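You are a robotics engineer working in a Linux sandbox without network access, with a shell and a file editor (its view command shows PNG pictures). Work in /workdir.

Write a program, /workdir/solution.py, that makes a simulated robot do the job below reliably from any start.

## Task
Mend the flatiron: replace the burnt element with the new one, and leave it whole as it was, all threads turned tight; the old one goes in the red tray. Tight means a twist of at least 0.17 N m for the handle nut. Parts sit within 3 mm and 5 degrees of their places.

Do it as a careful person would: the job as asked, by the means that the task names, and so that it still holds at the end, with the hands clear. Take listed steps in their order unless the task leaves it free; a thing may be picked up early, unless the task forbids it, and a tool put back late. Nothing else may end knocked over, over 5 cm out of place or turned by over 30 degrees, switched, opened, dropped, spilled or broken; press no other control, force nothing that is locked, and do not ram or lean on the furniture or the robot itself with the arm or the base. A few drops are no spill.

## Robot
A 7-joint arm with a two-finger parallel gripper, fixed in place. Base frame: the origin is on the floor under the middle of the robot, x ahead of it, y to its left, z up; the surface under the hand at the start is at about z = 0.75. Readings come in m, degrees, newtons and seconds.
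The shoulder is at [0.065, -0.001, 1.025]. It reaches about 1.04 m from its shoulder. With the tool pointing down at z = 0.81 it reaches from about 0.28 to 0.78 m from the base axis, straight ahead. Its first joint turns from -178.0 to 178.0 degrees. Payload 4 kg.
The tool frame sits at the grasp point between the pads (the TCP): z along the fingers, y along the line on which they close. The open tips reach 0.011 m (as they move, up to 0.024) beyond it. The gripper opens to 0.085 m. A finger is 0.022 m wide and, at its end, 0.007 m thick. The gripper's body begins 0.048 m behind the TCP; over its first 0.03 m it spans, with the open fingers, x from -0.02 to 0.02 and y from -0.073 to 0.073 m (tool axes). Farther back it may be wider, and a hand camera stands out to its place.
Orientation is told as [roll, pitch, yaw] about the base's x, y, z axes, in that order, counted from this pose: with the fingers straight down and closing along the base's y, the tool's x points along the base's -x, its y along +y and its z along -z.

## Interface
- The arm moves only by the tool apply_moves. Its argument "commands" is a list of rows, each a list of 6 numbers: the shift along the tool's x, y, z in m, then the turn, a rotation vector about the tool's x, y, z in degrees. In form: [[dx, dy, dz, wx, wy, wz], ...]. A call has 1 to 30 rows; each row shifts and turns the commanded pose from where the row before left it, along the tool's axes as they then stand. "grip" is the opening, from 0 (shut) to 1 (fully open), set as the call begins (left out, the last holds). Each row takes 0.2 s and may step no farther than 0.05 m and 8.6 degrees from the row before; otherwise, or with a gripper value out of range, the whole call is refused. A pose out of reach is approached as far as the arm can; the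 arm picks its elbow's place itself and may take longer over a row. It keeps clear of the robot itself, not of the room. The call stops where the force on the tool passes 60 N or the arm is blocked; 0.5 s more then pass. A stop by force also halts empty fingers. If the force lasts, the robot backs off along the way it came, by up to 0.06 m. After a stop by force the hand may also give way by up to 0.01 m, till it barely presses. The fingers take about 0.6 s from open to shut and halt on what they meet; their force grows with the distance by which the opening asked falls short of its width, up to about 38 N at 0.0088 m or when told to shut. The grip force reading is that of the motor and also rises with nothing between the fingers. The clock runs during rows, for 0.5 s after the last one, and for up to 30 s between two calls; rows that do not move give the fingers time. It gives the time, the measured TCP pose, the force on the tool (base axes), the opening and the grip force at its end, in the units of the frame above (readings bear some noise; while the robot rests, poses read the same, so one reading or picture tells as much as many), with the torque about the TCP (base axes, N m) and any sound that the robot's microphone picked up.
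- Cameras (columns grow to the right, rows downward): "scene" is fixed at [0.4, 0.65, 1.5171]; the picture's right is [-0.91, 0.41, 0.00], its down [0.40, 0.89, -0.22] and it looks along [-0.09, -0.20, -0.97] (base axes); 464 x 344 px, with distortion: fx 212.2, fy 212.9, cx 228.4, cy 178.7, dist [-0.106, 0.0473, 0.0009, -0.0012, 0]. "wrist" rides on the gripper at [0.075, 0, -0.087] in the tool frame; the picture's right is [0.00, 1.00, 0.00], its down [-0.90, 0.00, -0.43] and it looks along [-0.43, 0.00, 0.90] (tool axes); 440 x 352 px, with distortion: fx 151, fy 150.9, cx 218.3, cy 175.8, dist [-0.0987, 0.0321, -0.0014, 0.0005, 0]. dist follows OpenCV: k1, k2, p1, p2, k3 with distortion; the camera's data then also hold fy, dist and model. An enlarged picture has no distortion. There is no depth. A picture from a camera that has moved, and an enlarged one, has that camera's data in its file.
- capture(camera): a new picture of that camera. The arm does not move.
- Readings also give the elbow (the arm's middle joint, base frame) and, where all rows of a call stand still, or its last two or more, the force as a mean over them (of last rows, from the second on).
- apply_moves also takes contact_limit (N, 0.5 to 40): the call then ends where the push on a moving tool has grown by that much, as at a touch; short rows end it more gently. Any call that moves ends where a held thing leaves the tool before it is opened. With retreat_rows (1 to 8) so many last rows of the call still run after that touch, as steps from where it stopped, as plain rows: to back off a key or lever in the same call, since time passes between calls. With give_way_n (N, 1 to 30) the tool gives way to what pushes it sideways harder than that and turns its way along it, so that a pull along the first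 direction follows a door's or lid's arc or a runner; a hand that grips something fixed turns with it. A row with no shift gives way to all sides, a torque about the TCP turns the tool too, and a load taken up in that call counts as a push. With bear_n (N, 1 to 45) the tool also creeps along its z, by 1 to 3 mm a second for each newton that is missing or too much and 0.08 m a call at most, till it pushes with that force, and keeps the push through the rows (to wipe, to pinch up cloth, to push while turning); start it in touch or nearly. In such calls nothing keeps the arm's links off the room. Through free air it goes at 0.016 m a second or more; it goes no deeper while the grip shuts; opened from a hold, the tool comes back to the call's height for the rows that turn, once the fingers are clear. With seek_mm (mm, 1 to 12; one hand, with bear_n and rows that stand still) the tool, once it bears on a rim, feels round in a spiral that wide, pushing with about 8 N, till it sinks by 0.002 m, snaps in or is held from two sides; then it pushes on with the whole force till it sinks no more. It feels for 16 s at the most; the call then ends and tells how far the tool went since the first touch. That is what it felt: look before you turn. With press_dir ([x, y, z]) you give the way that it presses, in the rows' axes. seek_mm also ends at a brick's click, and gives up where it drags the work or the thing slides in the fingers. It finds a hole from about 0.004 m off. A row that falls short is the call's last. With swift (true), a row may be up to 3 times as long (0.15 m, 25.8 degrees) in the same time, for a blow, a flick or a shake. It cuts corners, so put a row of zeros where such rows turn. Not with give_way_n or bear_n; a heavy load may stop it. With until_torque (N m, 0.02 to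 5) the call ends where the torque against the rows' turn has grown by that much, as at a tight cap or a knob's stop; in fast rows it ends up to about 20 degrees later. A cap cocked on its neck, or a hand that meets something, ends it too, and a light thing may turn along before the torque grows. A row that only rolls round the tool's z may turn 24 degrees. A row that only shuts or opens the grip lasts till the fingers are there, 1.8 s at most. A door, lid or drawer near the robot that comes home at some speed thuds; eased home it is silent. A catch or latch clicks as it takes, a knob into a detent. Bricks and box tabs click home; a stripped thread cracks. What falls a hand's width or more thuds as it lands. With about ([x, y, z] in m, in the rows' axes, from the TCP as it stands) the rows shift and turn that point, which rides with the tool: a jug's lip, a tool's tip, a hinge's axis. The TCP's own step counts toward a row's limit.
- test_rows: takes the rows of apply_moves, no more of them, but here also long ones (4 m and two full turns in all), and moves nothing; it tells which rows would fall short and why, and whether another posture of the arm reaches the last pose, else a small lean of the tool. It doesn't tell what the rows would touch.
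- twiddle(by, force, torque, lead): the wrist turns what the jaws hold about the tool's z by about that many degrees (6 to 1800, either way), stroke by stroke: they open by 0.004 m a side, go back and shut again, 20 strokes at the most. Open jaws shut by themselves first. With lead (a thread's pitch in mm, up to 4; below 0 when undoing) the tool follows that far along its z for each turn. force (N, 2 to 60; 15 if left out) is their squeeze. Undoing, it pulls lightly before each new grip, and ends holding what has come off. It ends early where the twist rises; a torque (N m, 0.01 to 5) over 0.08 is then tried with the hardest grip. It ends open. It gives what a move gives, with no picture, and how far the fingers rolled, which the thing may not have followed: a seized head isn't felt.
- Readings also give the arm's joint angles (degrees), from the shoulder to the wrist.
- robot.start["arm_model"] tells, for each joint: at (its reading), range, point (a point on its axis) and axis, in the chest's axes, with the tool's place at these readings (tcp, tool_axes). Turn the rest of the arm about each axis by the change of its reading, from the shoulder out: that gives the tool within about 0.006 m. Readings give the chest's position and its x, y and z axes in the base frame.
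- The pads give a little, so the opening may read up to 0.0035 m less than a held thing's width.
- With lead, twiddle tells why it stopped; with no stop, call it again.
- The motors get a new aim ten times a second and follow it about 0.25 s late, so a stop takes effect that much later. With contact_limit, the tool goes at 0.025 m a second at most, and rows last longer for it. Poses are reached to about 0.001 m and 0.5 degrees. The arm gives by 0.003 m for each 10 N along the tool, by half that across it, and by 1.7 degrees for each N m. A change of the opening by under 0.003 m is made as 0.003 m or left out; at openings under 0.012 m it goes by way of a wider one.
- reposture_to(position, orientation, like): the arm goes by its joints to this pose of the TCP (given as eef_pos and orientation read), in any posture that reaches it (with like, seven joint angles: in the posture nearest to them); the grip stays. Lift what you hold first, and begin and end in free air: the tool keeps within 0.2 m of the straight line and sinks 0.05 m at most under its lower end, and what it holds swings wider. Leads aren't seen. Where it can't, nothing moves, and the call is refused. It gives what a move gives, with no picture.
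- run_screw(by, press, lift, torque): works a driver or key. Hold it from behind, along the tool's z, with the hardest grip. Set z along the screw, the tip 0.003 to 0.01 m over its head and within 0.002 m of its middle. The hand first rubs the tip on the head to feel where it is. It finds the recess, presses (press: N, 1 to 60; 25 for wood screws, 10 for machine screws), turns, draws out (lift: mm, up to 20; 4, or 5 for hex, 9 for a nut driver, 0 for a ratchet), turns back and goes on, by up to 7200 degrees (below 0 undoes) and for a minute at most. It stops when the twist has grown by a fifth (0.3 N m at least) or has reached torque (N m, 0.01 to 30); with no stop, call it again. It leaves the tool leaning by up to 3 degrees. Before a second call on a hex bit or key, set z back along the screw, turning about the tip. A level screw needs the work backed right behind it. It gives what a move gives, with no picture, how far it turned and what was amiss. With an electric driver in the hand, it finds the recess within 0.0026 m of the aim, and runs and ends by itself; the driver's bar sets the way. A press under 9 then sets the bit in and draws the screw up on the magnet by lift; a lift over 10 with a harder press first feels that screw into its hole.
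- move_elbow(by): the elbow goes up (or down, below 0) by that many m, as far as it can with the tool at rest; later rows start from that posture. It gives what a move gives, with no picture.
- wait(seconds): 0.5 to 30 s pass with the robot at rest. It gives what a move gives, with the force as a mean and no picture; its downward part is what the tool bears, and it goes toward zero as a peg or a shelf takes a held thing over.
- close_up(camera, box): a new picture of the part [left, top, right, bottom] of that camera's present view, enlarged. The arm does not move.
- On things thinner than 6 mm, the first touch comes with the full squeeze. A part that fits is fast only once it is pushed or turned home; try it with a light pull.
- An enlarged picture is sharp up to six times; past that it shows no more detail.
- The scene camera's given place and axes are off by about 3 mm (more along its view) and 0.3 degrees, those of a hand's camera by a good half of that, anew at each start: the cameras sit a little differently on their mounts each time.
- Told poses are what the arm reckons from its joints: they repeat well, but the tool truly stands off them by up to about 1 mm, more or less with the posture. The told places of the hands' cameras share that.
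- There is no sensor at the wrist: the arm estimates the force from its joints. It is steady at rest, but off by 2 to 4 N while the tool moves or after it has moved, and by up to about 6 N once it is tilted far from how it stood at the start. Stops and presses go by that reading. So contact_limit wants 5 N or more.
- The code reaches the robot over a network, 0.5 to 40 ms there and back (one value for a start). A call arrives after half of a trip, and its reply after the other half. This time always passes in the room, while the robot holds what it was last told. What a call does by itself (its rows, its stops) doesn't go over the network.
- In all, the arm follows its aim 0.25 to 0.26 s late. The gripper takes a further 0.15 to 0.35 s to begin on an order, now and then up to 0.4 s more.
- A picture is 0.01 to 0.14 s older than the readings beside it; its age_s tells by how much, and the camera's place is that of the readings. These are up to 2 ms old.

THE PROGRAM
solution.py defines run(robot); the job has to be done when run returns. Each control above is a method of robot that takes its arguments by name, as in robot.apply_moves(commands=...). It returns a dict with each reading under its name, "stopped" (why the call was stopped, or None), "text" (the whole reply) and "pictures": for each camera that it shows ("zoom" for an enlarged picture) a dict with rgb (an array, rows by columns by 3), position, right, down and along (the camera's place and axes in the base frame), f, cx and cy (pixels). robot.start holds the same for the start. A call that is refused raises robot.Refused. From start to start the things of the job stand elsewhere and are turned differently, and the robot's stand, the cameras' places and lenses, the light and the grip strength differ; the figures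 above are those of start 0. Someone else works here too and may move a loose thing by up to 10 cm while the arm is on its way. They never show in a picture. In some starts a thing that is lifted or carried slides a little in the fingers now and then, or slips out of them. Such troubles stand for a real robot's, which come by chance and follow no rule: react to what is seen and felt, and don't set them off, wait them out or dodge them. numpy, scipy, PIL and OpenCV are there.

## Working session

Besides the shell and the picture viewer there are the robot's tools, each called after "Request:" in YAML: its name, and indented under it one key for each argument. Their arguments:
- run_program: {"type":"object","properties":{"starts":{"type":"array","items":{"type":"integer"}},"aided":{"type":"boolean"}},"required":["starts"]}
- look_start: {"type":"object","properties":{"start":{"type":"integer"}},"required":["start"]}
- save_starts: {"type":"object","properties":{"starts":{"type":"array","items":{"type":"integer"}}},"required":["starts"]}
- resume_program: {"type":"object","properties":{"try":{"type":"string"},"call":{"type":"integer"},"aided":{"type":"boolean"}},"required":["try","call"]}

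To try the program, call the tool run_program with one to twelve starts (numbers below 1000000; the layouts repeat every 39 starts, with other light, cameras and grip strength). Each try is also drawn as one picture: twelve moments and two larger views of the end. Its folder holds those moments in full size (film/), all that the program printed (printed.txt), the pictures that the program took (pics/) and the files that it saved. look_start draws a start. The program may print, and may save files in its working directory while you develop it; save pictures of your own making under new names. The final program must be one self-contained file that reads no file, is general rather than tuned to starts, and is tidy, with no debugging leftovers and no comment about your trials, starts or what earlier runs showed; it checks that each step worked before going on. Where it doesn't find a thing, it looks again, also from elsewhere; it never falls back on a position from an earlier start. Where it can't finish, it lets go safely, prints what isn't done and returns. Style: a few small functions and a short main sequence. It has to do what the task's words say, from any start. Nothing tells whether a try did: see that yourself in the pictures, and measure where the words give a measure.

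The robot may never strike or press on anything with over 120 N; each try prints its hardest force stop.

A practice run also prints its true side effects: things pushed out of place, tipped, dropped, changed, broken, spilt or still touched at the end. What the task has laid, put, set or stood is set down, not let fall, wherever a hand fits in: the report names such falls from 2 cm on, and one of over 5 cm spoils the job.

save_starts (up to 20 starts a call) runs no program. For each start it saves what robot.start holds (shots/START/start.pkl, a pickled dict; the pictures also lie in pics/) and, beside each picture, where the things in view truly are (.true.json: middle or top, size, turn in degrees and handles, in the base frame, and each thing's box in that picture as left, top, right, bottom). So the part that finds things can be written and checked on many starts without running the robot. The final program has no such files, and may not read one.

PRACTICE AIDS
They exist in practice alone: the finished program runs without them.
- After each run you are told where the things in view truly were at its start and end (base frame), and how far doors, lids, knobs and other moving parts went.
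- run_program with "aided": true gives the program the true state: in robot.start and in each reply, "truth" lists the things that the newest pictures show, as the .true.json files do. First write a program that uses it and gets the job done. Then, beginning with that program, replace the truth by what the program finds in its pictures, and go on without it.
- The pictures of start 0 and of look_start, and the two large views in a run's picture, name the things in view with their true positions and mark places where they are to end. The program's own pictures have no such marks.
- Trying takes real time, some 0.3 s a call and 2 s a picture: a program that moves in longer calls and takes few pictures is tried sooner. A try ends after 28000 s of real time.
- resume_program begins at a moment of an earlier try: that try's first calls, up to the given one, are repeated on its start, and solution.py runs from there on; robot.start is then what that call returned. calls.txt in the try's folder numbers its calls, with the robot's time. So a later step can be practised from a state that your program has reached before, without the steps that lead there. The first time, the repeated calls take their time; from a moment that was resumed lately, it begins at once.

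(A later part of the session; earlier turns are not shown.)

```bash
cd /workdir && cat src/00_head* src/10_geom* src/20_parts* src/40_arm*
```

```text
"""Mends the flatiron: takes it apart, swaps the element and builds it up again."""
from collections import namedtuple
from copy import copy
from functools import cache
from itertools import accumulate, chain, product

import cv2
import numpy as np
from numpy.linalg import inv, norm
from scipy import fft, ndimage
from scipy.spatial import ConvexHull
from scipy.spatial.transform import Rotation

TABLE = 0.75


class Mishap(Exception):
    """A step went otherwise than it was meant to."""


# ---------------------------------------------------------------- geometry

def pose(x=0.0, y=0.0, z=0.0, yaw=0.0):
    """A 4 x 4 pose that is turned by yaw degrees about z."""
    c, s = np.cos(np.radians(yaw)), np.sin(np.radians(yaw))
    return np.array([[c, -s, 0, x], [s, c, 0, y], [0, 0, 1, z], [0, 0, 0, 1.0]])


def nudge(six):
    """The pose of a shift (m) and a rotation vector (degrees)."""
    frame = np.eye(4)
    frame[:3, :3] = Rotation.from_rotvec(np.radians(six[3:])).as_matrix()
    frame[:3, 3] = six[:3]
    return frame


def tipped(about_x=0.0, about_y=0.0):
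    return nudge(np.r_[0, 0, 0, about_x, about_y, 0])


def raised(at, by):
    return pose(z=by) @ at


def at_height(at, z):
    return raised(at, z - at[2, 3])


def six_of(frame):
    return np.r_[frame[:3, 3], Rotation.from_matrix(frame[:3, :3]).as_rotvec(degrees=True)]


def carried(frame, points):
    return points @ frame[:3, :3].T + frame[:3, 3]


def yaw_of(frame):
    return np.degrees(np.arctan2(frame[1, 0], frame[0, 0]))


def tilt_of(frame):
    return np.degrees(np.arccos(np.clip(frame[2, 2], -1, 1)))


def wrap(degrees):
    return (degrees + 180) % 360 - 180


def gap(a, b):
    """The level distance between two poses."""
    return norm(a[:2, 3] - b[:2, 3])


def apart(a, b):
    """How far two poses differ, with a degree counted as 2 mm."""
    return norm(six_of(inv(a) @ b) * [1, 1, 1, 0.002, 0.002, 0.002])


def ring(x, y, z):
    return np.column_stack(np.broadcast_arrays(x, y, z)).astype(float)


def boat(back, nose, half, z, widest=-0.026):
    """The outline that soleplate, element, pressure plate and hood share."""
    aft, fore = np.linspace(1, 0, 3, endpoint=False), np.linspace(0, 1, 10)
    x = np.r_[widest + (back - widest) * aft, widest + (nose - widest) * fore]
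    y = half * np.r_[1 - 0.126 * aft ** 1.6, np.maximum(1 - fore ** 2, 0.025)]
    return ring(np.r_[x, x[::-1]], np.r_[-y, y[::-1]], z)


def disc(x, radius, z, stretch=0.0):
    angle = np.radians(np.arange(7.5, 360, 15))
    return ring(x + radius * np.cos(angle) + stretch * np.sign(np.cos(angle)), radius * np.sin(angle), z)


def oblong(x0, x1, y0, y1, z):
    return ring([x0, x1, x1, x0], [y0, y0, y1, y1], z)


def along(a, b, spacing=0.002):
    """Points on the segments from a to b, about evenly spaced, with their directions."""
    length = norm(b - a, axis=1)
    ends = np.cumsum(length)
    count = max(12, int(ends[-1] / spacing))
    s = (np.arange(count) + 0.5) * ends[-1] / count
    k = np.searchsorted(ends, s)
    way = (b - a)[k] / length[k, None]
    return np.hstack([b[k] - way * (ends[k] - s)[:, None], way])


class Solid:
    """A convex body, given by its rims from the bottom up; the one that it rests on shows only with foot."""

    def __init__(self, *rims, foot=False):
        self.rims, self.foot = rims, foot
        self.planes = np.unique(ConvexHull(np.vstack(rims)).equations.round(5), axis=0)

    def hides(self, points, eye):
        depth = points @ self.planes[:, :3].T + self.planes[:, 3] + 0.0003
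        rate = (eye - points) @ self.planes[:, :3].T + 1e-12
        t = -depth / rate
        return np.where(rate < 0, t, 0).max(1).clip(0) < np.where(rate > 0, t, 1).min(1).clip(None, 1)

    def flanks(self, eye):
        """The upright edges along which the body turns away from the eye."""
        edges = []
        for low, high in zip(self.rims, self.rims[1:]):
            facing = (np.cross(np.roll(low, -1, 0) - low, high - low) * (eye - low)).sum(1) > 0
            turn = facing != np.roll(facing, 1)
            if turn.any() and high[0, 2] - low[0, 2] > 0.005:
                edges.append(along(low[turn], high[turn]))
        return edges


def block(x0, x1, y0, y1, z0, z1):
    return Solid(oblong(x0, x1, y0, y1, z0), oblong(x0, x1, y0, y1, z1))


def peg(x, radius, z0, z1):
    return Solid(disc(x, radius, z0), disc(x, radius, z1), foot=True)


class Shape:
    """Solids and flat marks: what a thing shows of edges, and what it hides."""

    def __init__(self, solids, marks=()):
        self.solids, self.marks = list(solids), list(marks)
        self.edges, self.under_edges = (np.vstack([along(loop, np.roll(loop, -1, 0)) for loop in self.marks + [
            rim for solid in self.solids for rim in solid.rims[::way][not solid.foot:]]]) for way in (1, -1))
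        self.corners = np.vstack([rim for solid in self.solids for rim in solid.rims])
        hull = self.corners[ConvexHull(self.corners[:, :2]).vertices] * [1, 1, 0]
        self.outline = along(hull, np.roll(hull, -1, 0), 0.012)[:, :3]

    def lowest(self, at):
        return carried(at, self.corners)[:, 2].min()

    def hides(self, points, eye):
        return np.any([solid.hides(points, eye) for solid in self.solids], axis=0)

    def seen_from(self, eye):
        flanks = [edges for solid in self.solids for edges in solid.flanks(eye)]
        edges = np.vstack([self.edges if eye[2] > 0 else self.under_edges] + flanks)
        return edges[~self.hides(edges[:, :3], eye)]


def joined(placed):
    """One shape made of (shape, pose) pairs."""
    solids = [Solid(*(carried(at, rim) for rim in solid.rims), foot=solid.foot)
              for shape, at in placed for solid in shape.solids]
    return Shape(solids, [carried(at, mark) for shape, at in placed for mark in shape.marks])


# ---------------------------------------------------------------- the things
# A part's frame lies on its underside midway between the studs, x toward the nose.

STUDS = (-0.046, 0.046)
STUD_TOP = 0.0976
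TRAY_FLOOR = 0.004


def holes(top):
    return [disc(x, 0.0036, z) for x in STUDS for z in (0, top)]


def sheet(back, nose, half, thick, foot=False):
    return Solid(boat(back, nose, half, 0), boat(back, nose, half, thick), foot=foot)


PINS = Shape([Solid(disc(x, 0.0029, 0.01), disc(x, 0.0029, 0.0953), disc(x, 0.0018, STUD_TOP)) for x in STUDS])
SOLE = Shape([sheet(-0.088, 0.1118, 0.0515, 0.01)] + PINS.solids)
ELEMENT = Shape([sheet(-0.0778, 0.0902, 0.0411, 0.004), block(-0.0766, -0.0612, -0.0126, 0.0126, 0.004, 0.02)],
                holes(0.004))
PLATE = Shape([sheet(-0.0577, 0.082, 0.038, 0.006, foot=True), block(-0.036, 0.036, -0.007, 0.007, 0.006, 0.022)],
              holes(0.006))
HOOD = Shape([Solid(boat(-0.088, 0.1086, 0.0506, 0), boat(-0.0844, 0.1018, 0.0455, 0.0284)),
              peg(0, 0.0197, 0.0284, 0.0405)], holes(0.0284))
HANDLE = Shape([Solid(disc(0, 0.0121, 0.0323, 0.0483), disc(0, 0.0121, 0.0468, 0.0483), disc(0, 0.0087, 0.05, 0.0478),
                      foot=True)] + [peg(x, 0.0113, 0, 0.0323) for x in STUDS], holes(0.05))
NUT = Shape([Solid(disc(0, 0.0124, 0.005), disc(0, 0.012, 0.014), foot=True), peg(0, 0.0072, 0, 0.005)],
            [disc(0, 0.0037, z) for z in (0, 0.014)])
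TRAY = Shape([block(-0.1095, 0.1095, -0.0645, 0.0645, 0, 0.028)])


EDGE_LEAN = 35
EDGE_DEPTH = 0.006
ASKEW = [pose()] + [tipped(tilt * np.cos(way), tilt * np.sin(way))
                    for tilt, count in ((12, 6), (24, 10), (36, 14)) for way in np.arange(count) * 2 * np.pi / count]
EITHER_WAY = [tilt @ tipped(degrees) for degrees in (0, 180) for tilt in ASKEW]
Grip = namedtuple("Grip", "hand width")


def top_grips(width, hand, shifts=(0,), yaws=(0, 180)):
    return [Grip(hand @ pose(x, yaw=yaw), width) for x in shifts for yaw in yaws]


def round_grips(width, places=(0,), sides=(90,)):
    """Grips across an upright cylinder, from beside it and from under it."""
    stations = ((60, 0.01, 0.02), (90, 0.01, 0.017), (120, 0.008, 0.02), (150, 0.0023, 0.0185), (180, 0.002, 0.016))
    return [Grip(pose(x, 0, z, side) @ tipped(0, pitch) @ pose(z=back), width)
            for x, side, (pitch, z, back) in product(places, sides, stations)]


def edge_grips(width, x):
    """Grips across the edges of a flat part that lies on its back, leaning toward its nearer end."""
    return top_grips(width, pose(x, 0, 0.0025) @ tipped(0, np.sign(x) * (180 - EDGE_LEAN)) @ pose(z=EDGE_DEPTH))


class Thing:
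    """A thing of the job.

    It has a seat on the iron, grips (the proper one first, then makeshifts for after a fall),
    turns that leave it looking the same and attitudes in which it may land.
    """

    def __init__(self, name, shape, seat=None, grips=(), turns=(0,), attitudes=EITHER_WAY):
        self.name, self.shape, self.seat, self.turns, self.attitudes = name, shape, seat, turns, attitudes
        self.grips, self.grip = grips, grips and grips[0].hand
        self.middle = pose(*(shape.corners.min(0) + shape.corners.max(0)) / 2)


iron = Thing("iron", SOLE, grips=top_grips(0.024, pose(z=0.0975)))
tray = Thing("red tray", TRAY, turns=(0, 180))
burnt, fresh = (Thing(name, ELEMENT, pose(z=0.01),
                      top_grips(0.0255, pose(-0.073, 0, 0.031, 180)) + edge_grips(0.078, -0.066))
                for name in ("burnt element", "new element"))
plate = Thing("pressure plate", PLATE, pose(z=0.014),
              top_grips(0.014, pose(z=0.033), (0, -0.024, 0.024)) + edge_grips(0.076, -0.026))
hood = Thing("hood", HOOD, pose(z=0.0105), top_grips(0.04, pose(z=0.054), yaws=range(0, 360, 45)))
handle = Thing("handle", HANDLE, pose(z=0.039),
               top_grips(0.024, pose(z=0.0585), (0, -0.03, 0.03)) + round_grips(0.0235, STUDS, (90, -90)),
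               (0, 180), EITHER_WAY + [tilt @ tipped(90) for tilt in ASKEW])
nuts = [Thing(name, NUT, pose(x, 0, 0.089), [Grip(pose(z=0.03), 0.0245), *round_grips(0.0245)],
              range(-180, 180, 5), [tipped(degrees) for degrees in range(0, 181, 45)])
        for name, x in zip(("rear nut", "front nut"), STUDS)]


def finger_tips(opening):
    """How far the fingers reach below the grasp point."""
    return np.sqrt(0.0567 ** 2 - (opening / 2 - 0.0055) ** 2) - 0.032


def hand_shape(opening):
    """Palm, pads, fingers and knuckles."""
    half, tip = opening / 2, finger_tips(opening)
    solids = [block(-0.021, 0.021, -0.075, 0.075, 0.056, 0.08), block(-0.038, 0.038, -0.075, 0.075, 0.075, 0.085)]
    for side in (-1, 1):
        solids += [block(-0.012, 0.012, side * (half - 0.0005), side * (half + 0.008), -0.0005 - tip, 0.038 - tip),
                   block(-0.009, 0.009, side * (half + 0.002), side * (half + 0.016), 0.008 - tip, 0.04 - tip),
                   Solid(oblong(-0.0205, 0.0205, side * (half + 0.0005), side * (half + 0.022), 0.037 - tip),
                         oblong(-0.0205, 0.0205, side * 0.0055, side * 0.075, 0.065))]
    return Shape(solids)


def intrusion(points, opening):
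    """How far points in the hand's frame lie in the way of its fingers, knuckles, palm or camera as it comes down."""
    half, tip = opening / 2, finger_tips(opening)
    boxes = [(-0.011, 0.011, half + 0.012, -tip), (-0.021, 0.021, half + 0.025, 0.037 - tip),
             (-0.021, 0.021, 0.075, 0.048), (-0.04, 0.04, 0.045, 0.075), (-0.1, 0, 0.03, 0.065)]
    x, y, z = points.T
    return max(np.min([x - x0, x1 - x, y1 - abs(y), z - z0], axis=0).max() for x0, x1, y1, z0 in boxes)


# ---------------------------------------------------------------- the arm
# The hand's pose is told upright: z points up the fingers and x away from the camera.

UPRIGHT = np.diag([-1.0, 1.0, -1.0, 1.0])
SHOULDER = np.array([0.06, 0.0, 1.025])
UPPER_ARM, FOREARM, WRIST = 0.42, 0.314, 0.3095
REACH = 0.722
FULL_OPENING = 0.085


def bearing(at):
    return np.degrees(np.arctan2(*(at[:2, 3] - SHOULDER[:2])[::-1]))


def radius(at):
    return norm(at[:2, 3] - SHOULDER[:2])


def twist(at):
    """How far the wrist is turned from the middle of its range."""
    return wrap(180 - bearing(at) + yaw_of(at))


def facing(at, turned=0.0):
    """The upright pose at a place that has the wrist turned so far."""
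    return pose(*at[:3, 3], bearing(at) - 180 + turned)


def upright(at):
    return facing(at, twist(at))


def polar(degrees, out, z):
    return pose(*SHOULDER[:2], 0, degrees) @ pose(out, 0, z, 180)


def strain(hand, shifts=0.0):
    """How awkward a pose of the hand is with the elbow up, or the pose after each of some shifts."""
    out = hand[:3, 3] + shifts - SHOULDER
    wrist = out + WRIST * hand[:3, 2]
    reach, heading = norm(wrist, axis=-1), np.arctan2(wrist[..., 1], wrist[..., 0])
    slope = np.arcsin(wrist[..., 2] / reach) - np.arccos(
        np.clip((reach ** 2 + FOREARM ** 2 - UPPER_ARM ** 2) / (2 * reach * FOREARM), -1, 1))
    forearm = np.stack([np.cos(slope) * np.cos(heading), np.cos(slope) * np.sin(heading), np.sin(slope)], -1)
    hinge = np.cross(forearm, hand[:3, 2])
    bent = hinge[..., 0] * np.sin(heading) - hinge[..., 1] * np.cos(heading)
    turned = np.maximum(abs(np.degrees(np.arctan2(hinge @ hand[:3, 0], hinge @ hand[:3, 1]))),
                        abs(wrap(180 - np.degrees(np.arctan2(out[..., 1], out[..., 0])) + yaw_of(hand))))
    beyond = np.max([reach - REACH, 0.34 - reach, 0.33 - norm(out[..., :2], axis=-1), (turned - 160) / 500,
                     (0.1 - bent) / 10, (forearm @ hand[:3, 2] - 0.3) / 10], axis=0)
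    return 0.0005 * turned + 10 * (abs(reach - 0.53) - 0.135).clip(0) + 500 * beyond.clip(0)


def leaned(at):
    """The pose, leaning as much as it takes to have the wrist within reach."""
    axis = np.cross(at[:3, 3] - SHOULDER, at[:3, 2])
    axis = at[:3, :3].T @ axis / norm(axis)
    for degrees in np.arange(0, 30, 0.25):
        leaning = at @ nudge(np.r_[0, 0, 0, axis * degrees])
        if norm(leaning[:3, 3] + WRIST * leaning[:3, 2] - SHOULDER) <= REACH:
            break
    return leaning


def between(a, b, step=0.04, pivot=np.eye(4), via=None):
    """Poses from a to b that keep the wrist within its range.

    The pivot goes straight; with via it goes by that place and does its turning there.
    """
    first, last = (np.r_[(at @ pivot)[:3, 3], twist(at) + wrap(twist(at @ pivot) - twist(at)),
                         six_of(pose(yaw=-yaw_of(at)) @ at)[3:]] for at in (a, b))
    stations = [first, last] if via is None else [first, np.r_[via, first[2:]], np.r_[via, last[2:]], last]
    poses = []
    for start, end in zip(stations, stations[1:]):
        turn = abs(end[3] - start[3] + wrap(bearing(pose(*end[:3])) - bearing(pose(*start[:3]))))
        count = int(np.ceil(max(norm(end[:3] - start[:3]) / step, np.hypot(turn, norm(end[4:] - start[4:])) / 7.8, 1)))
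        poses += [facing(pose(*s[:3]), s[3]) @ nudge(np.r_[0, 0, 0, s[4:]]) @ inv(pivot)
                  for s in np.linspace(start, end, count + 1)[1:]]
    return poses


class Arm:
    """The robot, with an estimate of the pose it was last told: the joints stick a little short of that."""

    def __init__(self, robot):
        self.robot, self.reading = robot, robot.start
        self.aim = self.hand
        self.lens = robot.start["pictures"]["wrist"]
        self.to_camera = inv(self.hand) @ View(self.lens).camera
        self.mount = np.eye(4)

    @property
    def hand(self):
        at = pose(*self.reading["eef_pos"])
        at[:3, :3] = Rotation.from_euler("xyz", self.reading["orientation"], degrees=True).as_matrix()
        return at

    @property
    def opening(self):
        return self.reading["opening"]

    @property
    def torque(self):
        return self.reading["wrist_torque"][2]

    @property
    def contorted(self):
        return abs(wrap(self.reading["joint angles"][6] - twist(self.hand))) > 90

    def take_note(self, reading, path):
        """Keeps the reply to a move along a path; tells whether the hand got to its end."""
        self.reading, self.aim = reading, path[-1]
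        hand, stopped = self.hand, reading["stopped"]
        if stopped:
            line = [a @ nudge(six_of(inv(a) @ b) * k / 20) for a, b in zip(path, path[1:]) for k in range(21)]
            self.aim = min(line, key=lambda at: apart(at, hand)) if "row's line" in stopped else hand
        arrived = apart(self.aim, hand) < 0.012
        self.aim = self.aim @ nudge(six_of(inv(self.aim) @ hand) * (0.15 if arrived else 1))
        if stopped and "asked" not in stopped:
            raise Mishap("the arm " + stopped.split(";")[0])
        return arrived and not stopped

    def rows(self, steps, **options):
        """Runs steps given as poses in the hand's frame; tells whether all of them ran."""
        rows = []
        for step in steps:
            six = six_of(step).round(8)
            count = int(np.ceil(max(norm(six[:3]) / 0.049, norm(six[3:]) / (8.5 if six[:5].any() else 23.9), 1)))
            rows += [inv(nudge(six * k / count)) @ nudge(six * (k + 1) / count) for k in range(count)]
        for first in range(0, len(rows), 30):
            batch = rows[first:first + 30]
            commands = [six_of(UPRIGHT @ row @ UPRIGHT).round(7).tolist() for row in batch]
            path = list(accumulate(batch, np.matmul, initial=self.aim))
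            if not self.take_note(self.robot.apply_moves(commands=commands, **options), path):
                return False
        return True

    def follow(self, poses, **options):
        poses = [self.aim] + [leaned(at) for at in poses]
        return self.rows([inv(a) @ b for a, b in zip(poses, poses[1:])], **options)

    def go(self, goal, step=0.04, **options):
        return self.follow(between(self.aim, goal, step), **options)

    def rise(self, z):
        if self.aim[2, 3] < z - 0.005:
            self.go(at_height(self.aim, z))

    def swing(self, goal):
        """Goes through free air to a pose and has the elbow up there."""
        angles = Rotation.from_matrix(goal[:3, :3]).as_euler("xyz", degrees=True)
        try:
            reading = self.robot.reposture_to(position=goal[:3, 3].tolist(), orientation=angles.tolist(),
                                              like=[float(bearing(goal)), 30, 0, 70, 0, 80, float(twist(goal))])
        except self.robot.Refused:
            return self.go(goal)
        return self.take_note(reading, [self.aim, goal])

    def fingers(self, opening):
        self.rows([pose()], grip=min(1.0, opening / FULL_OPENING))

    def roll(self, degrees):
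        self.rows([pose(yaw=step) for step in np.diff(np.linspace(0, degrees, 2 + abs(degrees) // 23))])

    def feel(self, goal, limit=6, step=0.002):
        """Goes slowly toward a pose; tells whether it got there without meeting anything."""
        return self.go(goal, step, contact_limit=limit)

    def look(self, points):
        """A picture from the hand, enlarged to the points."""
        uv = View(self.lens).project(points, self.hand @ self.to_camera)
        size = np.array(self.lens["rgb"].shape[1::-1])
        half = size / 2 * np.clip(((np.ptp(uv, axis=0) + 16) / size).max(), 0.25, 1)
        middle = np.clip((uv.min(0) + uv.max(0)) / 2, half, size - half)
        return self.picture(np.r_[middle - half, middle + half])

    def picture(self, box):
        reply = self.robot.close_up(camera="wrist", box=[int(round(edge)) for edge in box])
        view = View(reply["pictures"]["zoom"], self.mount)
        view.hand = view.camera @ inv(self.to_camera @ self.mount)
        view.block(hand_shape(self.opening), view.hand)
        return view
```

```bash
cd /workdir && cat src/50_bench*
```

```text
# ---------------------------------------------------------------- knowing where things are

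OVER_IRON = TABLE + 0.118
LOOK_HEIGHT = TABLE + 0.16
OVER_ALL = TABLE + 0.28
SURVEY_HEIGHT = TABLE + 0.4
JAW_ROOM = 0.016
SHIFTS = [pose(x, y) for x, y in product((-0.008, 0, 0.008), repeat=2)]
SLIDES = [nudge(np.r_[x, 0, z, 0, pitch, 0])
          for x, z, pitch in product((-0.007, 0, 0.007), (-0.007, 0, 0.007), range(-16, 17, 4))]


def overhead(thing, turned=0):
    """For a thing's place, the hand pose that has the camera over it."""
    return lambda at: at @ thing.middle @ pose(yaw=turned) @ pose(0.04)


def lies_level(at):
    return tilt_of(at) < 1 and at[2, 3] < TABLE + TRAY_FLOOR + 0.001


class Bench:
    """Which parts are on the iron, where the other things lie, and what the hand holds."""

    def __init__(self, robot):
        self.arm = Arm(robot)
        self.stack = [burnt, plate, hood, handle] + nuts
        self.places, self.table = {}, None
        self.held, self.grip, self.hold, self.failed = None, None, None, []

    def shape_of(self, thing):
        if thing is not iron:
            return thing.shape
        return joined([(SOLE, pose())] + [(part.shape, part.seat) for part in self.stack])

    def place_of(self, thing):
        return self.places[iron] @ thing.seat if thing in self.stack else self.places[thing]

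    def outlines(self, things):
        return [carried(self.places[thing], thing.shape.corners) for thing in things]

    def over_seat(self, thing, at):
        return thing is not iron and gap(at, self.places[iron] @ thing.seat) < 0.02

    def in_tray(self, thing, at):
        if thing is tray or tray not in self.places:
            return False
        return np.all(abs(carried(inv(self.places[tray]) @ at, thing.shape.corners)[:, :2]) < TRAY.corners.max(0)[:2])

    def note_place(self, thing, at, level=False):
        """Notes a thing's pose, squarely on the table or in the tray if it is about so or known to be level."""
        before, floor = self.places.get(thing, at), TABLE + TRAY_FLOOR * self.in_tray(thing, at)
        at = min((at @ pose(yaw=turn) for turn in thing.turns), key=lambda turned: -turned[:3, 0] @ before[:3, 0])
        axis = np.cross([0, 0, 1], at[2, :3])
        turn = nudge(np.r_[0, 0, 0, axis / (norm(axis) + 1e-9) * ((tilt_of(at) + 45) % 90 - 45)])
        square = at @ turn if level else at @ thing.middle @ turn @ inv(thing.middle)
        square = raised(square, floor - thing.shape.lowest(square))
        off = norm(carried(square - at, thing.shape.corners), axis=1).max()
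        self.places[thing] = square if level or off < 0.005 else at

    def best_grip(self, thing):
        """The grip on a loose thing that is clear of all else, about upright and least in need of regripping."""
        at = self.places[thing]
        others = np.vstack([carried(place, self.shape_of(other).edges[:, :3])
                            for other, place in self.places.items() if other is not thing])
        top = Grid(at, 0.2).points(TABLE).reshape(-1, 3)

        def price(option):
            turn, grip = option
            hand, opening = at @ pose(yaw=turn) @ grip.hand, min(FULL_OPENING, grip.width + JAW_ROOM)
            regrips = (grip is not thing.grips[0]) + round(tilt_of(grip.hand)) // 90
            return (regrips + (tilt_of(hand) / 40) ** 3 + 3 * abs(hand[2, 1]) + abs(turn) / 500
                    + strain(hand) / 3 + strain(at_height(hand, LOOK_HEIGHT)) / 12
                    + 200 * max(0, intrusion(carried(inv(hand), others), opening) + 0.006)
                    + 200 * max(0, intrusion(carried(inv(hand), top), opening)) + 5 * self.table.crowding([hand])
                    + sum(max(0, 1.5 - 15 * apart(hand, failed)) for failed in self.failed))
        turn, grip = min(product(thing.turns if thing in nuts else [0], thing.grips), key=price)
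        if tilt_of(at @ pose(yaw=turn) @ grip.hand) > 70:
            raise Mishap(f"the {thing.name} lies so that it can't be gripped")
        self.places[thing] = at @ pose(yaw=turn)
        return grip

    def grips_it(self):
        return self.held is not None and abs(self.arm.opening - self.grip.width) < 0.004

    def carry_height(self, hand):
        """The height at which a hand that is turned so keeps its load over the iron."""
        if self.held is None:
            return LOOK_HEIGHT
        return hand[2, 3] + (TABLE + 0.003 if self.held is iron else OVER_IRON) - self.held.shape.lowest(hand @ self.hold)

    def route(self, goal):
        """A level way to a pose that keeps hand and load off whatever else stands on the table."""
        start = at_height(self.arm.aim, max(self.arm.aim[2, 3], goal[2, 3]))
        end = at_height(goal, start[2, 3])
        load = carried(self.hold, self.held.shape.outline) if self.held else ()
        pivot = pose(*load.mean(0)[:2]) if self.held else pose()
        ways = [between(start, end, pivot=pivot)]
        if start[2, 3] < OVER_ALL - 0.01 and self.table.crowding(ways[0], load) > 0.03:
            spots = self.table.grid.points(0)[::12, ::12, :2][self.table.top[::12, ::12]]
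            detour = norm(spots - start[:2, 3], axis=1) + norm(spots - end[:2, 3], axis=1) - gap(start, end)
            near = (detour < 0.25) & (abs(norm(spots - SHOULDER[:2], axis=1) - 0.51) < 0.12)
            ways += [between(start, end, pivot=pivot, via=spot) for spot in spots[near]]
            ways.sort(key=lambda way: self.table.crowding(way, load) + 0.005 * len(way))
        return between(self.arm.aim, start) + ways[0] + between(end, goal)

    def travel(self, goal, **options):
        """Goes to a pose, or to as far above it as clears the iron."""
        if not self.arm.follow(self.route(at_height(goal, max(goal[2, 3], self.carry_height(goal)))), **options):
            raise Mishap("the arm was held up on its way")

    def aside(self, place):
        """The hand pose beside a place for the load from which the load doesn't hide it."""
        goal = overhead(self.held, yaw_of(self.held.grip))(place)
        if self.held in nuts:
            return goal
        load = carried(self.hold, self.held.shape.outline)
        return min((goal @ pose(0, side * 0.13) for side in (-1, 1)),
                   key=lambda at: 10 * self.table.crowding([at], load) + gap(at, self.arm.aim)
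                   + 10 * max(0, radius(at) - 0.68) + abs(twist(at) - twist(goal)) / 300)

    def with_load(self, view):
        if self.held:
            view.block(self.held.shape, view.hand @ self.hold)
        return view

    def look_at(self, shape, at):
        return self.with_load(self.arm.look(carried(at, shape.corners)))

    def overviews(self, near):
        """Ever more views of the table from above, ever farther to both sides."""
        arm, views = self.arm, []
        rows, columns = arm.lens["rgb"].shape[:2]
        for offsets in ((-32, 0, 32), (-16, 16), (-64, 64)):
            for degrees in sorted(bearing(near) + np.array(offsets), reverse=bool(bearing(arm.aim) > bearing(near))):
                move = arm.go if self.held else arm.swing
                arm.rise(OVER_ALL)
                move(polar(degrees, np.clip(radius(near) - 0.1, 0.36, 0.55), SURVEY_HEIGHT) @ tipped(0, 10))
                views.append(self.with_load(arm.picture([columns * 0.16, 0, columns * 0.84, rows * 0.68])))
            yield views

    def search(self, thing, views, grid, fallen=False):
        """The poses in which the views show a thing, the best first."""
        shape, starts = self.shape_of(thing), [self.places[thing]] if fallen else []
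        attitudes, lifts, freedom = (thing.attitudes, (0, 1, 3, 5, 7), LOOSE) if fallen else ([pose()], [0], FLAT)
        views = [view.discounting([(self.shape_of(other), at) for other, at in self.places.items() if other is not thing])
                 for view in views]
        for at in likely_poses(views, shape, grid, attitudes, lifts):
            if len(starts) < (40 if fallen else 6) and sum(gap(at, other) < 0.02 for other in starts) < 10:
                starts.append(at)

        def tried(start):
            at, score, _ = fit(views, shape, fit(views, shape, start, freedom, reach=0.008)[0], freedom)
            return evidence(views, shape, at) * (score > (CHANCE if fallen else SEEN)), at
        found = sorted(map(tried, starts), key=lambda entry: -entry[0])
        if fallen:
            found += [tried(at @ thing.middle @ tipped(180) @ inv(thing.middle)) for _, at in found[:3]]
        twins = [self.place_of(other) for other in (*self.places, *self.stack)
                 if fallen and other is not thing and other.shape is thing.shape]
        return [at for weight, at in sorted(found, key=lambda entry: -entry[0])
                if weight > 0 and shape.lowest(at) > TABLE - 0.02 * grid.span
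                and all(norm(((at - twin) @ thing.middle)[:3, 3]) > 0.018 for twin in twins)]

    def guesses(self, thing, fallen=False):
        """Where a lost thing may be, going by ever more views from above."""
        for views in self.overviews(self.places[iron]):
            grid, tried = Grid(self.places[thing], 0.32 if len(views) < 4 else 0.48), []
            for at in self.search(thing, views, grid, fallen):
                if len(tried) < 3 and all(gap(at, other) > 0.04 for other in tried):
                    tried.append(at)
                    yield at

    def glance(self, thing, at):
        """Looks for a thing from where the hand is; gives the view if it lies level at about that place."""
        shape = self.shape_of(thing)
        view = self.look_at(shape, at)
        seen, score = best_fit(view, shape, at, [at @ shift for shift in SHIFTS], FLAT)
        if score < SEEN:
            return None
        if thing is iron and not set(nuts) <= set(self.stack):
            for part in self.stack:
                view.block(part.shape, seen @ part.seat)
            seen = fit([view], PINS, seen, SNUG, reach=0.0015)[0]
        self.note_place(thing, seen, level=True)
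        return view

    def locate(self, thing, stand):
        """Finds the iron or the tray exactly, from the hand pose that stand gives for its place."""
        for at in chain([self.places[thing]], self.guesses(thing)):
            self.travel(stand(at))
            view = self.glance(thing, at)
            if view:
                return view
        raise Mishap(f"can't find the {thing.name}")

    def examine(self, part, at):
        """Looks at a place from three sides; tells whether the part lies about there, in whatever attitude."""
        for _ in range(2):
            middle, views = facing(at_height(at @ part.middle, TABLE)), []
            for x, y in ((0, -0.12), (0.1, 0), (0, 0.12)):
                self.travel(at_height(middle @ pose(x + max(0, radius(middle) - 0.62), y), OVER_ALL))
                views.append(self.arm.look(carried(middle, disc(0, 0.12, 0.03))))
            found = self.search(part, views, Grid(middle, 0.18), fallen=True)
            if not found:
                return False
            at = found[0]
            if gap(at @ part.middle, middle) < 0.06:
                self.note_place(part, at)
                return True
        return False

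    def find(self, part):
        """Finds a loose part exactly, also one that has fallen or was moved."""
        at = self.places[part]
        if lies_level(at):
            self.travel(overhead(part, yaw_of(part.grip))(at))
            if self.glance(part, at):
                return
        if not any(self.examine(part, guess) for guess in chain([at], self.guesses(part, fallen=True))):
            raise Mishap(f"can't find the {part.name}")

    def sees_seated(self, part):
        """Tells whether a part that isn't yet counted to the stack sits on top of it."""
        shape, at = joined([(self.shape_of(iron), pose()), (part.shape, part.seat)]), self.places[iron]
        self.travel(overhead(iron, yaw_of(part.grip))(at))
        view = self.look_at(shape, at)
        seen = best_fit(view, shape, at, [at @ shift for shift in SHIFTS], FLAT)[0]
        return fit([view], part.shape, seen @ part.seat, SNUG, reach=0.002)[1] > 0.5

    def check_hold(self):
        """Sees how the thing sits in the fingers; tells whether it could be made out."""
        if not self.grips_it():
            raise Mishap(f"the {self.held.name} isn't in the fingers")
        view = self.arm.look(carried(self.arm.hand @ self.hold, self.held.shape.corners))
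        slid = [view.hand @ slide @ self.hold for slide in SLIDES]
        seen, score = best_fit(view, self.held.shape, view.hand @ self.hold, slid, PINCHED)
        if score > SEEN:
            self.hold = inv(view.hand) @ seen
        return score > SEEN


def survey(bench):
    """Finds the iron, the new element and the tray, and maps the table."""
    ahead = polar(bearing(bench.arm.hand), 0.5, TABLE)
    scene = View(bench.arm.robot.start["pictures"]["scene"])
    near = (bench.search(iron, [scene], Grid(ahead, 0.8)) + [ahead])[0]
    for views in bench.overviews(near):
        found = {thing: bench.search(thing, views, Grid(near, 0.64)) for thing in (iron, fresh, tray)}
        if all(found.values()):
            for thing, poses in found.items():
                bench.note_place(thing, poses[0], level=True)
            placed = [(bench.shape_of(thing), at) for thing, at in bench.places.items()]
            bench.table = Table(views, bench.places[iron], placed)
            return
    raise Mishap("can't find the " + " or the ".join(thing.name for thing in found if not found[thing]))


def calibrate(bench):
    """Learns from three views of the iron how the hand's camera truly sits."""
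    views, places = zip(*[(bench.locate(iron, overhead(iron, turned)), bench.places[iron]) for turned in (-75, 0, 75)])
    rates = np.vstack([np.c_[np.eye(2), -view.camera[:2, :3]] for view in views])
    x, y, *shift = np.linalg.lstsq(rates, np.concatenate([at[:2, 3] for at in places]), rcond=0.01)[0]
    for view in views:
        view.camera = view.camera @ pose(*shift)
    _, score, mount = fit(views, bench.shape_of(iron), pose(x, y, TABLE, yaw_of(places[1])), mount_freedom=MOUNTED)
    if score < SEEN + 0.1 or norm(shift) > 0.01:
        raise Mishap("the pictures of the iron don't agree")
    bench.arm.mount = pose(*shift) @ mount
```

```bash
cd /workdir && cat src/60_steps* src/90_main*
```

```text
# ---------------------------------------------------------------- the nuts

STROKE = 200
FIRST_STROKE = 320
FREE_STROKES = 9
LEAD = 0.001 * STROKE / 360
ON_TIP = 0.0065
TIGHT = 0.17


def take_hold(bench):
    bench.arm.fingers(0)
    if not bench.grips_it():
        raise Mishap(f"the fingers missed the {bench.held.name}")


def unscrew(bench, free_strokes):
    """Turns a gripped nut back, stroke by stroke, till a light pull takes it off its stud."""
    arm, nut, at = bench.arm, bench.held, bench.arm.aim
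    for stroke in range(16):
        arm.roll(STROKE)
        if stroke >= free_strokes and arm.feel(raised(arm.aim, 0.012)):
            return
        arm.fingers(bench.grip.width + 0.012)
        arm.roll(-STROKE)
        arm.go(raised(at, LEAD * (stroke + 1)))
        take_hold(bench)
    raise Mishap(f"the {nut.name} doesn't come off")


def start_thread(bench):
    """Turns the held nut on the tip of its stud and tries with a light pull that the thread has caught."""
    arm = bench.arm
    at = arm.aim @ bench.hold
    arm.follow([raised(at, -0.0015 * share) @ pose(yaw=-FIRST_STROKE * share) @ inv(bench.hold)
                for share in np.linspace(0, 1, 41)[1:]])
    turned = arm.aim
    if arm.feel(raised(turned, 0.008)):
        raise Mishap(f"the thread of the {bench.held.name} didn't catch")
    arm.go(turned)


def final_stroke(arm):
    """Turns a nut in small steps till the pads ride over its knurls, which makes the opening ripple.

    Gives the highest torque read by then, or None if the nut has followed to the stroke's end.
    """
    openings, torques = [arm.opening], []
    for _ in range(STROKE // 6):
        arm.roll(-6)
        openings.append(arm.opening)
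        torques.append(arm.torque)
        changes = np.diff(openings)
        if np.count_nonzero(np.diff(np.sign(changes[abs(changes) > 0.0002]))) >= 3:
            return np.mean(sorted(torques[-15:])[-3:])
    return None


def screw_down(bench):
    """Turns a started nut down its stud till it holds against more than the twist that counts as tight."""
    arm, nut = bench.arm, bench.held
    seat, bench.hold = bench.places[iron] @ nut.seat, inv(nut.grip)
    arm.fingers(bench.grip.width + 0.012)
    for stroke in range(16):
        arm.go(facing(raised(seat @ nut.grip, max(0, FREE_STROKES - stroke) * LEAD), twist(arm.aim)))
        arm.roll(round(STROKE / 2 - twist(arm.aim)))
        take_hold(bench)
        torque = final_stroke(arm) if stroke >= FREE_STROKES else arm.roll(-STROKE)
        arm.fingers(bench.grip.width + 0.012)
        if torque is not None and torque - arm.torque > TIGHT:
            print(f"the {nut.name} is tight at about {torque - arm.torque:.2f} N m")
            return
    raise Mishap(f"the {nut.name} doesn't get tight")


# ---------------------------------------------------------------- picking and placing

SWING = 108 - EDGE_LEAN


def lower(arm, goal, tolerance):
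    """Feels its way down to a pose; tells whether the load came to rest there."""
    for limit in (6, 9):
        arm.feel(raised(goal, -0.006), limit)
        if arm.hand[2, 3] < goal[2, 3] + tolerance:
            return arm.hand[2, 3] > goal[2, 3] - 0.0045
    return False


def lift(bench):
    """Lifts the held thing straight up, gently while it may be on the studs; tells whether it came."""
    arm, at = bench.arm, bench.arm.aim @ bench.hold
    on_studs = TABLE + STUD_TOP + 0.005 - bench.held.shape.lowest(at)
    by_iron = bench.held is not iron and gap(at, bench.places[iron]) < 0.1 and at[2, 3] > TABLE + 0.005
    if by_iron and on_studs > 0 and not arm.feel(raised(arm.aim, on_studs), 12, step=0.005):
        return False
    return arm.go(at_height(arm.aim, bench.carry_height(arm.aim)), step=0.02)


def pick_up(bench, thing):
    arm, mounted = bench.arm, thing in bench.stack
    if arm.contorted:
        arm.rise(OVER_ALL)
        arm.swing(polar(bearing(arm.aim), 0.5, SURVEY_HEIGHT))
    if mounted or thing is iron:
        bench.locate(iron, overhead(iron, yaw_of(thing.grip)))
        grip = thing.grips[0]
    else:
        bench.find(thing)
        grip = bench.best_grip(thing)
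    goal = bench.place_of(thing) @ grip.hand
    bench.failed.append(goal)
    screwed = thing in nuts and grip is thing.grips[0] and bench.over_seat(thing, bench.place_of(thing))
    if screwed:
        goal = facing(goal, -STROKE / 2)
    above = goal @ pose(z=0.025 if mounted else 0.1)
    bench.travel(upright(above), grip=min(1.0, (grip.width + JAW_ROOM) / FULL_OPENING))
    if tilt_of(above) > 5:
        bench.travel(above)
    arm.go(above)
    if not arm.feel(goal, 8, step=0.005) and apart(arm.hand, goal) > 0.005:
        arm.go(above)
        raise Mishap(f"the fingers met something by the {thing.name}")
    bench.held, bench.grip, bench.hold = thing, grip, inv(grip.hand)
    if mounted:
        bench.stack.remove(thing)
    else:
        del bench.places[thing]
    take_hold(bench)
    if screwed:
        unscrew(bench, FREE_STROKES if mounted else 0)
    if not lift(bench):
        raise Mishap(f"the {thing.name} didn't come up")
    bench.failed.clear()


def let_go(bench):
    """Opens and draws the hand back, and notes where that leaves the thing: on its seat or under the hand."""
    arm, thing, at = bench.arm, bench.held, bench.arm.hand @ bench.hold
    arm.fingers(arm.opening + 0.014)
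    bench.held = None
    bench.note_place(thing, at)
    back = arm.aim @ pose(z=0.04)
    arm.follow(between(arm.aim, back, 0.02) + between(back, at_height(upright(back), max(back[2, 3], LOOK_HEIGHT))))
    if bench.over_seat(thing, at) and bench.sees_seated(thing):
        del bench.places[thing]
        bench.stack.append(thing)


def set_down(bench, goal):
    """Lowers the hand to a pose at which its load meets the table, and lets go."""
    bench.travel(goal)
    bench.arm.go(raised(goal, 0.03))
    if not lower(bench.arm, goal, 0.008):
        raise Mishap(f"the {bench.held.name} didn't come to rest where it should")
    let_go(bench)


def lay(bench, place):
    """Sets the held part down level at a place and sees where it lies."""
    part = bench.held
    bench.travel(place @ inv(bench.hold))
    bench.check_hold()
    set_down(bench, place @ inv(bench.hold))
    bench.places[part] = place
    bench.find(part)


def turning_place(bench, hands, outline):
    """A place in the open for an outline, over which the hand can take some poses."""
    taken, here = bench.outlines(bench.places), bench.arm.aim[:3, 3]
    place = bench.table.best_place(hands, outline, taken, taken, lambda spots, _: norm(spots - here, axis=1) / 3)
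    if place is None:
        raise Mishap(f"no room to turn the {bench.held.name}")
    return place


def turn_up(bench):
    """Sets down a part that is held in a makeshift grip, as near to upright as the hand can lean it."""
    part, pitch = bench.held, round(tilt_of(bench.hold))
    hand = tipped(0, pitch % 90)
    hand = raised(hand, -part.shape.lowest(hand @ bench.hold))
    regrip = hand @ bench.hold @ part.grip if pitch < 90 else hand @ tipped(0, -30 - pitch % 90)
    outline = np.vstack([carried(hand @ bench.hold, part.shape.corners), carried(hand, KNUCKLES)])
    set_down(bench, turning_place(bench, [hand, regrip], outline) @ hand)


def turn_over(bench):
    """Swings a flat part that is held by its edges past the vertical and lays it down about its far end."""
    arm, part = bench.arm, bench.held
    pads = (inv(bench.hold) @ pose(z=-EDGE_DEPTH))[0, 3]
    side, yaw = np.sign(pads), 180 * (bench.hold[1, 1] < 0)
    length = (side * (pads - part.shape.corners[:, 0])).max()

    def hand(degrees, span):
        x, z = side * np.cos(np.radians(degrees)), np.sin(np.radians(degrees))
        return (pose(pads - side * length + span * x, 0, max(span * z, 0.012))
                @ tipped(0, side * degrees * SWING / 90) @ pose(0, 0, EDGE_DEPTH, yaw))
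    place = turning_place(bench, [hand(90, length), hand(0, length), part.grip],
                          np.vstack([part.shape.outline, carried(hand(0, length), 1.3 * KNUCKLES)]))
    arm.go(at_height(arm.aim, OVER_IRON + length))
    bench.travel(place @ hand(90, length))
    arm.feel(place @ hand(90, 0.9 * length), step=0.004)
    span = (arm.aim @ pose(z=-EDGE_DEPTH))[2, 3] - TABLE
    arm.follow([place @ hand(degrees, span) for degrees in range(88, -1, -2)])
    bench.hold = inv(arm.hand) @ place
    let_go(bench)


def parking_place(bench, part):
    """A place on the bare top for a part that leaves room for the larger ones that have yet to come off."""
    taken, tall, home = bench.outlines(bench.places), bench.outlines([iron]), bench.places[iron][:3, 3]
    waiting = bench.stack[1:] if burnt in bench.stack else []
    for thing in sorted([part] + waiting, key=lambda thing: -len(thing.shape.outline)):
        outline = np.vstack([thing.shape.outline, carried(thing.grip, KNUCKLES)])
        place = bench.table.best_place([thing.grip], outline, taken, tall, lambda spots, _: norm(spots - home, axis=1) / 3)
        if place is None:
            raise Mishap(f"no room to lay the {thing.name} down")
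        if thing is part:
            return place
        taken.append(carried(place, outline))


def park(bench):
    lay(bench, parking_place(bench, bench.held))


def lay_in_tray(bench):
    def inside(at):
        return min((at @ pose(yaw=turn) @ pose(-0.012, 0, TRAY_FLOOR) for turn in tray.turns),
                   key=lambda place: radius(place @ burnt.grip))
    bench.locate(tray, lambda at: bench.aside(inside(at)))
    lay(bench, inside(bench.places[tray]))
    bench.locate(tray, overhead(tray, wrap(yaw_of(bench.arm.aim) - yaw_of(bench.places[tray]))))
    if not bench.in_tray(burnt, bench.places[burnt]):
        raise Mishap("the burnt element isn't in the tray")


def thread_on(bench, offset):
    """Lowers the held part over the studs; tells whether it got down to its seat."""
    arm, part = bench.arm, bench.held

    def seat(at):
        return raised(facing(at @ part.seat, FIRST_STROKE / 2), ON_TIP) if part in nuts else at @ part.seat
    bench.locate(iron, lambda at: bench.aside(seat(at)))
    bench.travel(seat(bench.places[iron]) @ inv(bench.hold))
    if not bench.check_hold():
        return False
    goal, hold = seat(bench.places[iron]) @ offset @ inv(bench.hold), bench.hold
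    tips = raised(goal, TABLE + STUD_TOP - (goal @ hold)[2, 3])
    arm.go(raised(tips, 0.008))
    if part not in nuts:
        if not arm.feel(raised(tips, -0.008)) or not bench.check_hold() or apart(hold, bench.hold) > 0.005:
            return False
    return lower(arm, goal, 0.003 if part in nuts else 0.01)


def put_on(bench):
    part = bench.held
    for offset in (pose(), pose(), pose(0.0012), pose(-0.0012), pose(0, 0.0012), pose(0, -0.0012)):
        if thread_on(bench, offset):
            break
        if not lift(bench):
            raise Mishap(f"the {part.name} is stuck on the studs")
    else:
        park(bench)
        raise Mishap(f"the {part.name} doesn't go over the studs")
    if part in nuts:
        start_thread(bench)
        screw_down(bench)
    let_go(bench)
    if part not in bench.stack:
        raise Mishap(f"the {part.name} isn't on its seat")


def leave_hold(bench):
    """Lets go of whatever is in the fingers, once it rests on something, and lifts the hand."""
    arm = bench.arm
    if bench.held:
        if arm.opening > 0.003:
            arm.feel(raised(arm.aim, TABLE - 0.005 - bench.held.shape.lowest(arm.aim @ bench.hold)), step=0.004)
        let_go(bench)
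    arm.rise(LOOK_HEIGHT)


def transfer(bench, thing, put):
    """Picks a thing up and puts it away, going on from wherever a mishap may have left it."""
    if not (bench.grips_it() and lift(bench)):
        leave_hold(bench)
    for _ in range(4):
        if bench.held is None:
            pick_up(bench, thing)
        if bench.grip is thing.grips[0]:
            if thing is not iron:
                bench.check_hold()
            return put(bench)
        (turn_over if bench.grip.width > 0.05 else turn_up)(bench)
    raise Mishap(f"can't get a proper grip on the {thing.name}")


def take_off(bench, part):
    """Takes a part off the iron and lays it by, at a place that is first seen to be still bare."""
    for _ in range(4 if part in bench.stack else 0):
        place = parking_place(bench, part)
        bench.travel(overhead(part, yaw_of(part.grip))(place))
        view = bench.look_at(part.shape, place)
        for thing, at in bench.places.items():
            view.block(bench.shape_of(thing), at)
        if bench.table.still_bare(view, carried(place, part.shape.outline)):
            break
    transfer(bench, part, park)


def slide_iron(bench, place):
    def slide(bench):
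        bench.arm.go(raised(place @ iron.grip, 0.003), step=0.004)
        let_go(bench)
        bench.locate(iron, overhead(iron))
        if gap(bench.places[iron], place) > 0.008:
            raise Mishap("the iron didn't slide to its place")
    transfer(bench, iron, slide)


def place_within_reach(bench):
    """Where the iron has to stand for the hand to work upright all over it; None if it stands so already."""
    at = bench.places[iron]
    if max(radius(at @ part.seat @ part.grip) for part in bench.stack) < 0.695:
        return None
    taken = bench.outlines(thing for thing in bench.places if thing is not iron)

    def cost(spots, yaw):
        rear = norm((spots + (pose(yaw=yaw) @ burnt.grip)[:3, 3] - SHOULDER)[:, :2], axis=1)
        return 2 * norm(spots - at[:3, 3], axis=1) + abs(wrap(yaw - yaw_of(at))) / 100 + 100 * (rear - 0.685).clip(0)
    return bench.table.best_place([iron.grip], SOLE.outline, taken, [], cost, yaw_of(at) + np.arange(-20, 21, 5))


# ---------------------------------------------------------------- the job

def plan(bench):
    """The steps of the job, each as its words, the function that does it and what that is given."""
    steps = [(f"take the {part.name} off", take_off, part) for part in (*nuts, handle, hood, plate)]
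    steps += [("lay the burnt element in the red tray", transfer, burnt, lay_in_tray)]
    steps += [(f"put the {part.name} on", transfer, part, put_on) for part in (fresh, plate, hood, handle, *nuts)]
    home, nearer = bench.places[iron], place_within_reach(bench)
    if nearer is None:
        return steps
    return [("slide the iron within reach", slide_iron, nearer), *steps, ("slide the iron back", slide_iron, home)]


def persist(bench, step, *arguments):
    """Does a step, and takes it up again after each mishap."""
    for _ in range(10):
        try:
            return step(bench, *arguments)
        except Mishap as mishap:
            print(mishap)
    raise Mishap("too many mishaps in one step")


def withdraw(bench):
    """Sets down what the hand may still hold and takes the hand clear."""
    for step in ([park] if bench.held not in (None, iron) else []) + [leave_hold]:
        try:
            step(bench)
        except Mishap as mishap:
            print(mishap)
    bench.arm.rise(OVER_ALL)


def run(robot):
    bench, steps = Bench(robot), [("the whole job",)]
    try:
        persist(bench, survey)
        persist(bench, calibrate)
        steps = plan(bench)
        while steps:
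            persist(bench, *steps[0][1:])
            steps.pop(0)
        print("The iron is mended.")
    except (Mishap, robot.Refused) as reason:
        print(f"Stopped: {reason}. Not done: {'; '.join(step[0] for step in steps)}.")
    withdraw(bench)
```

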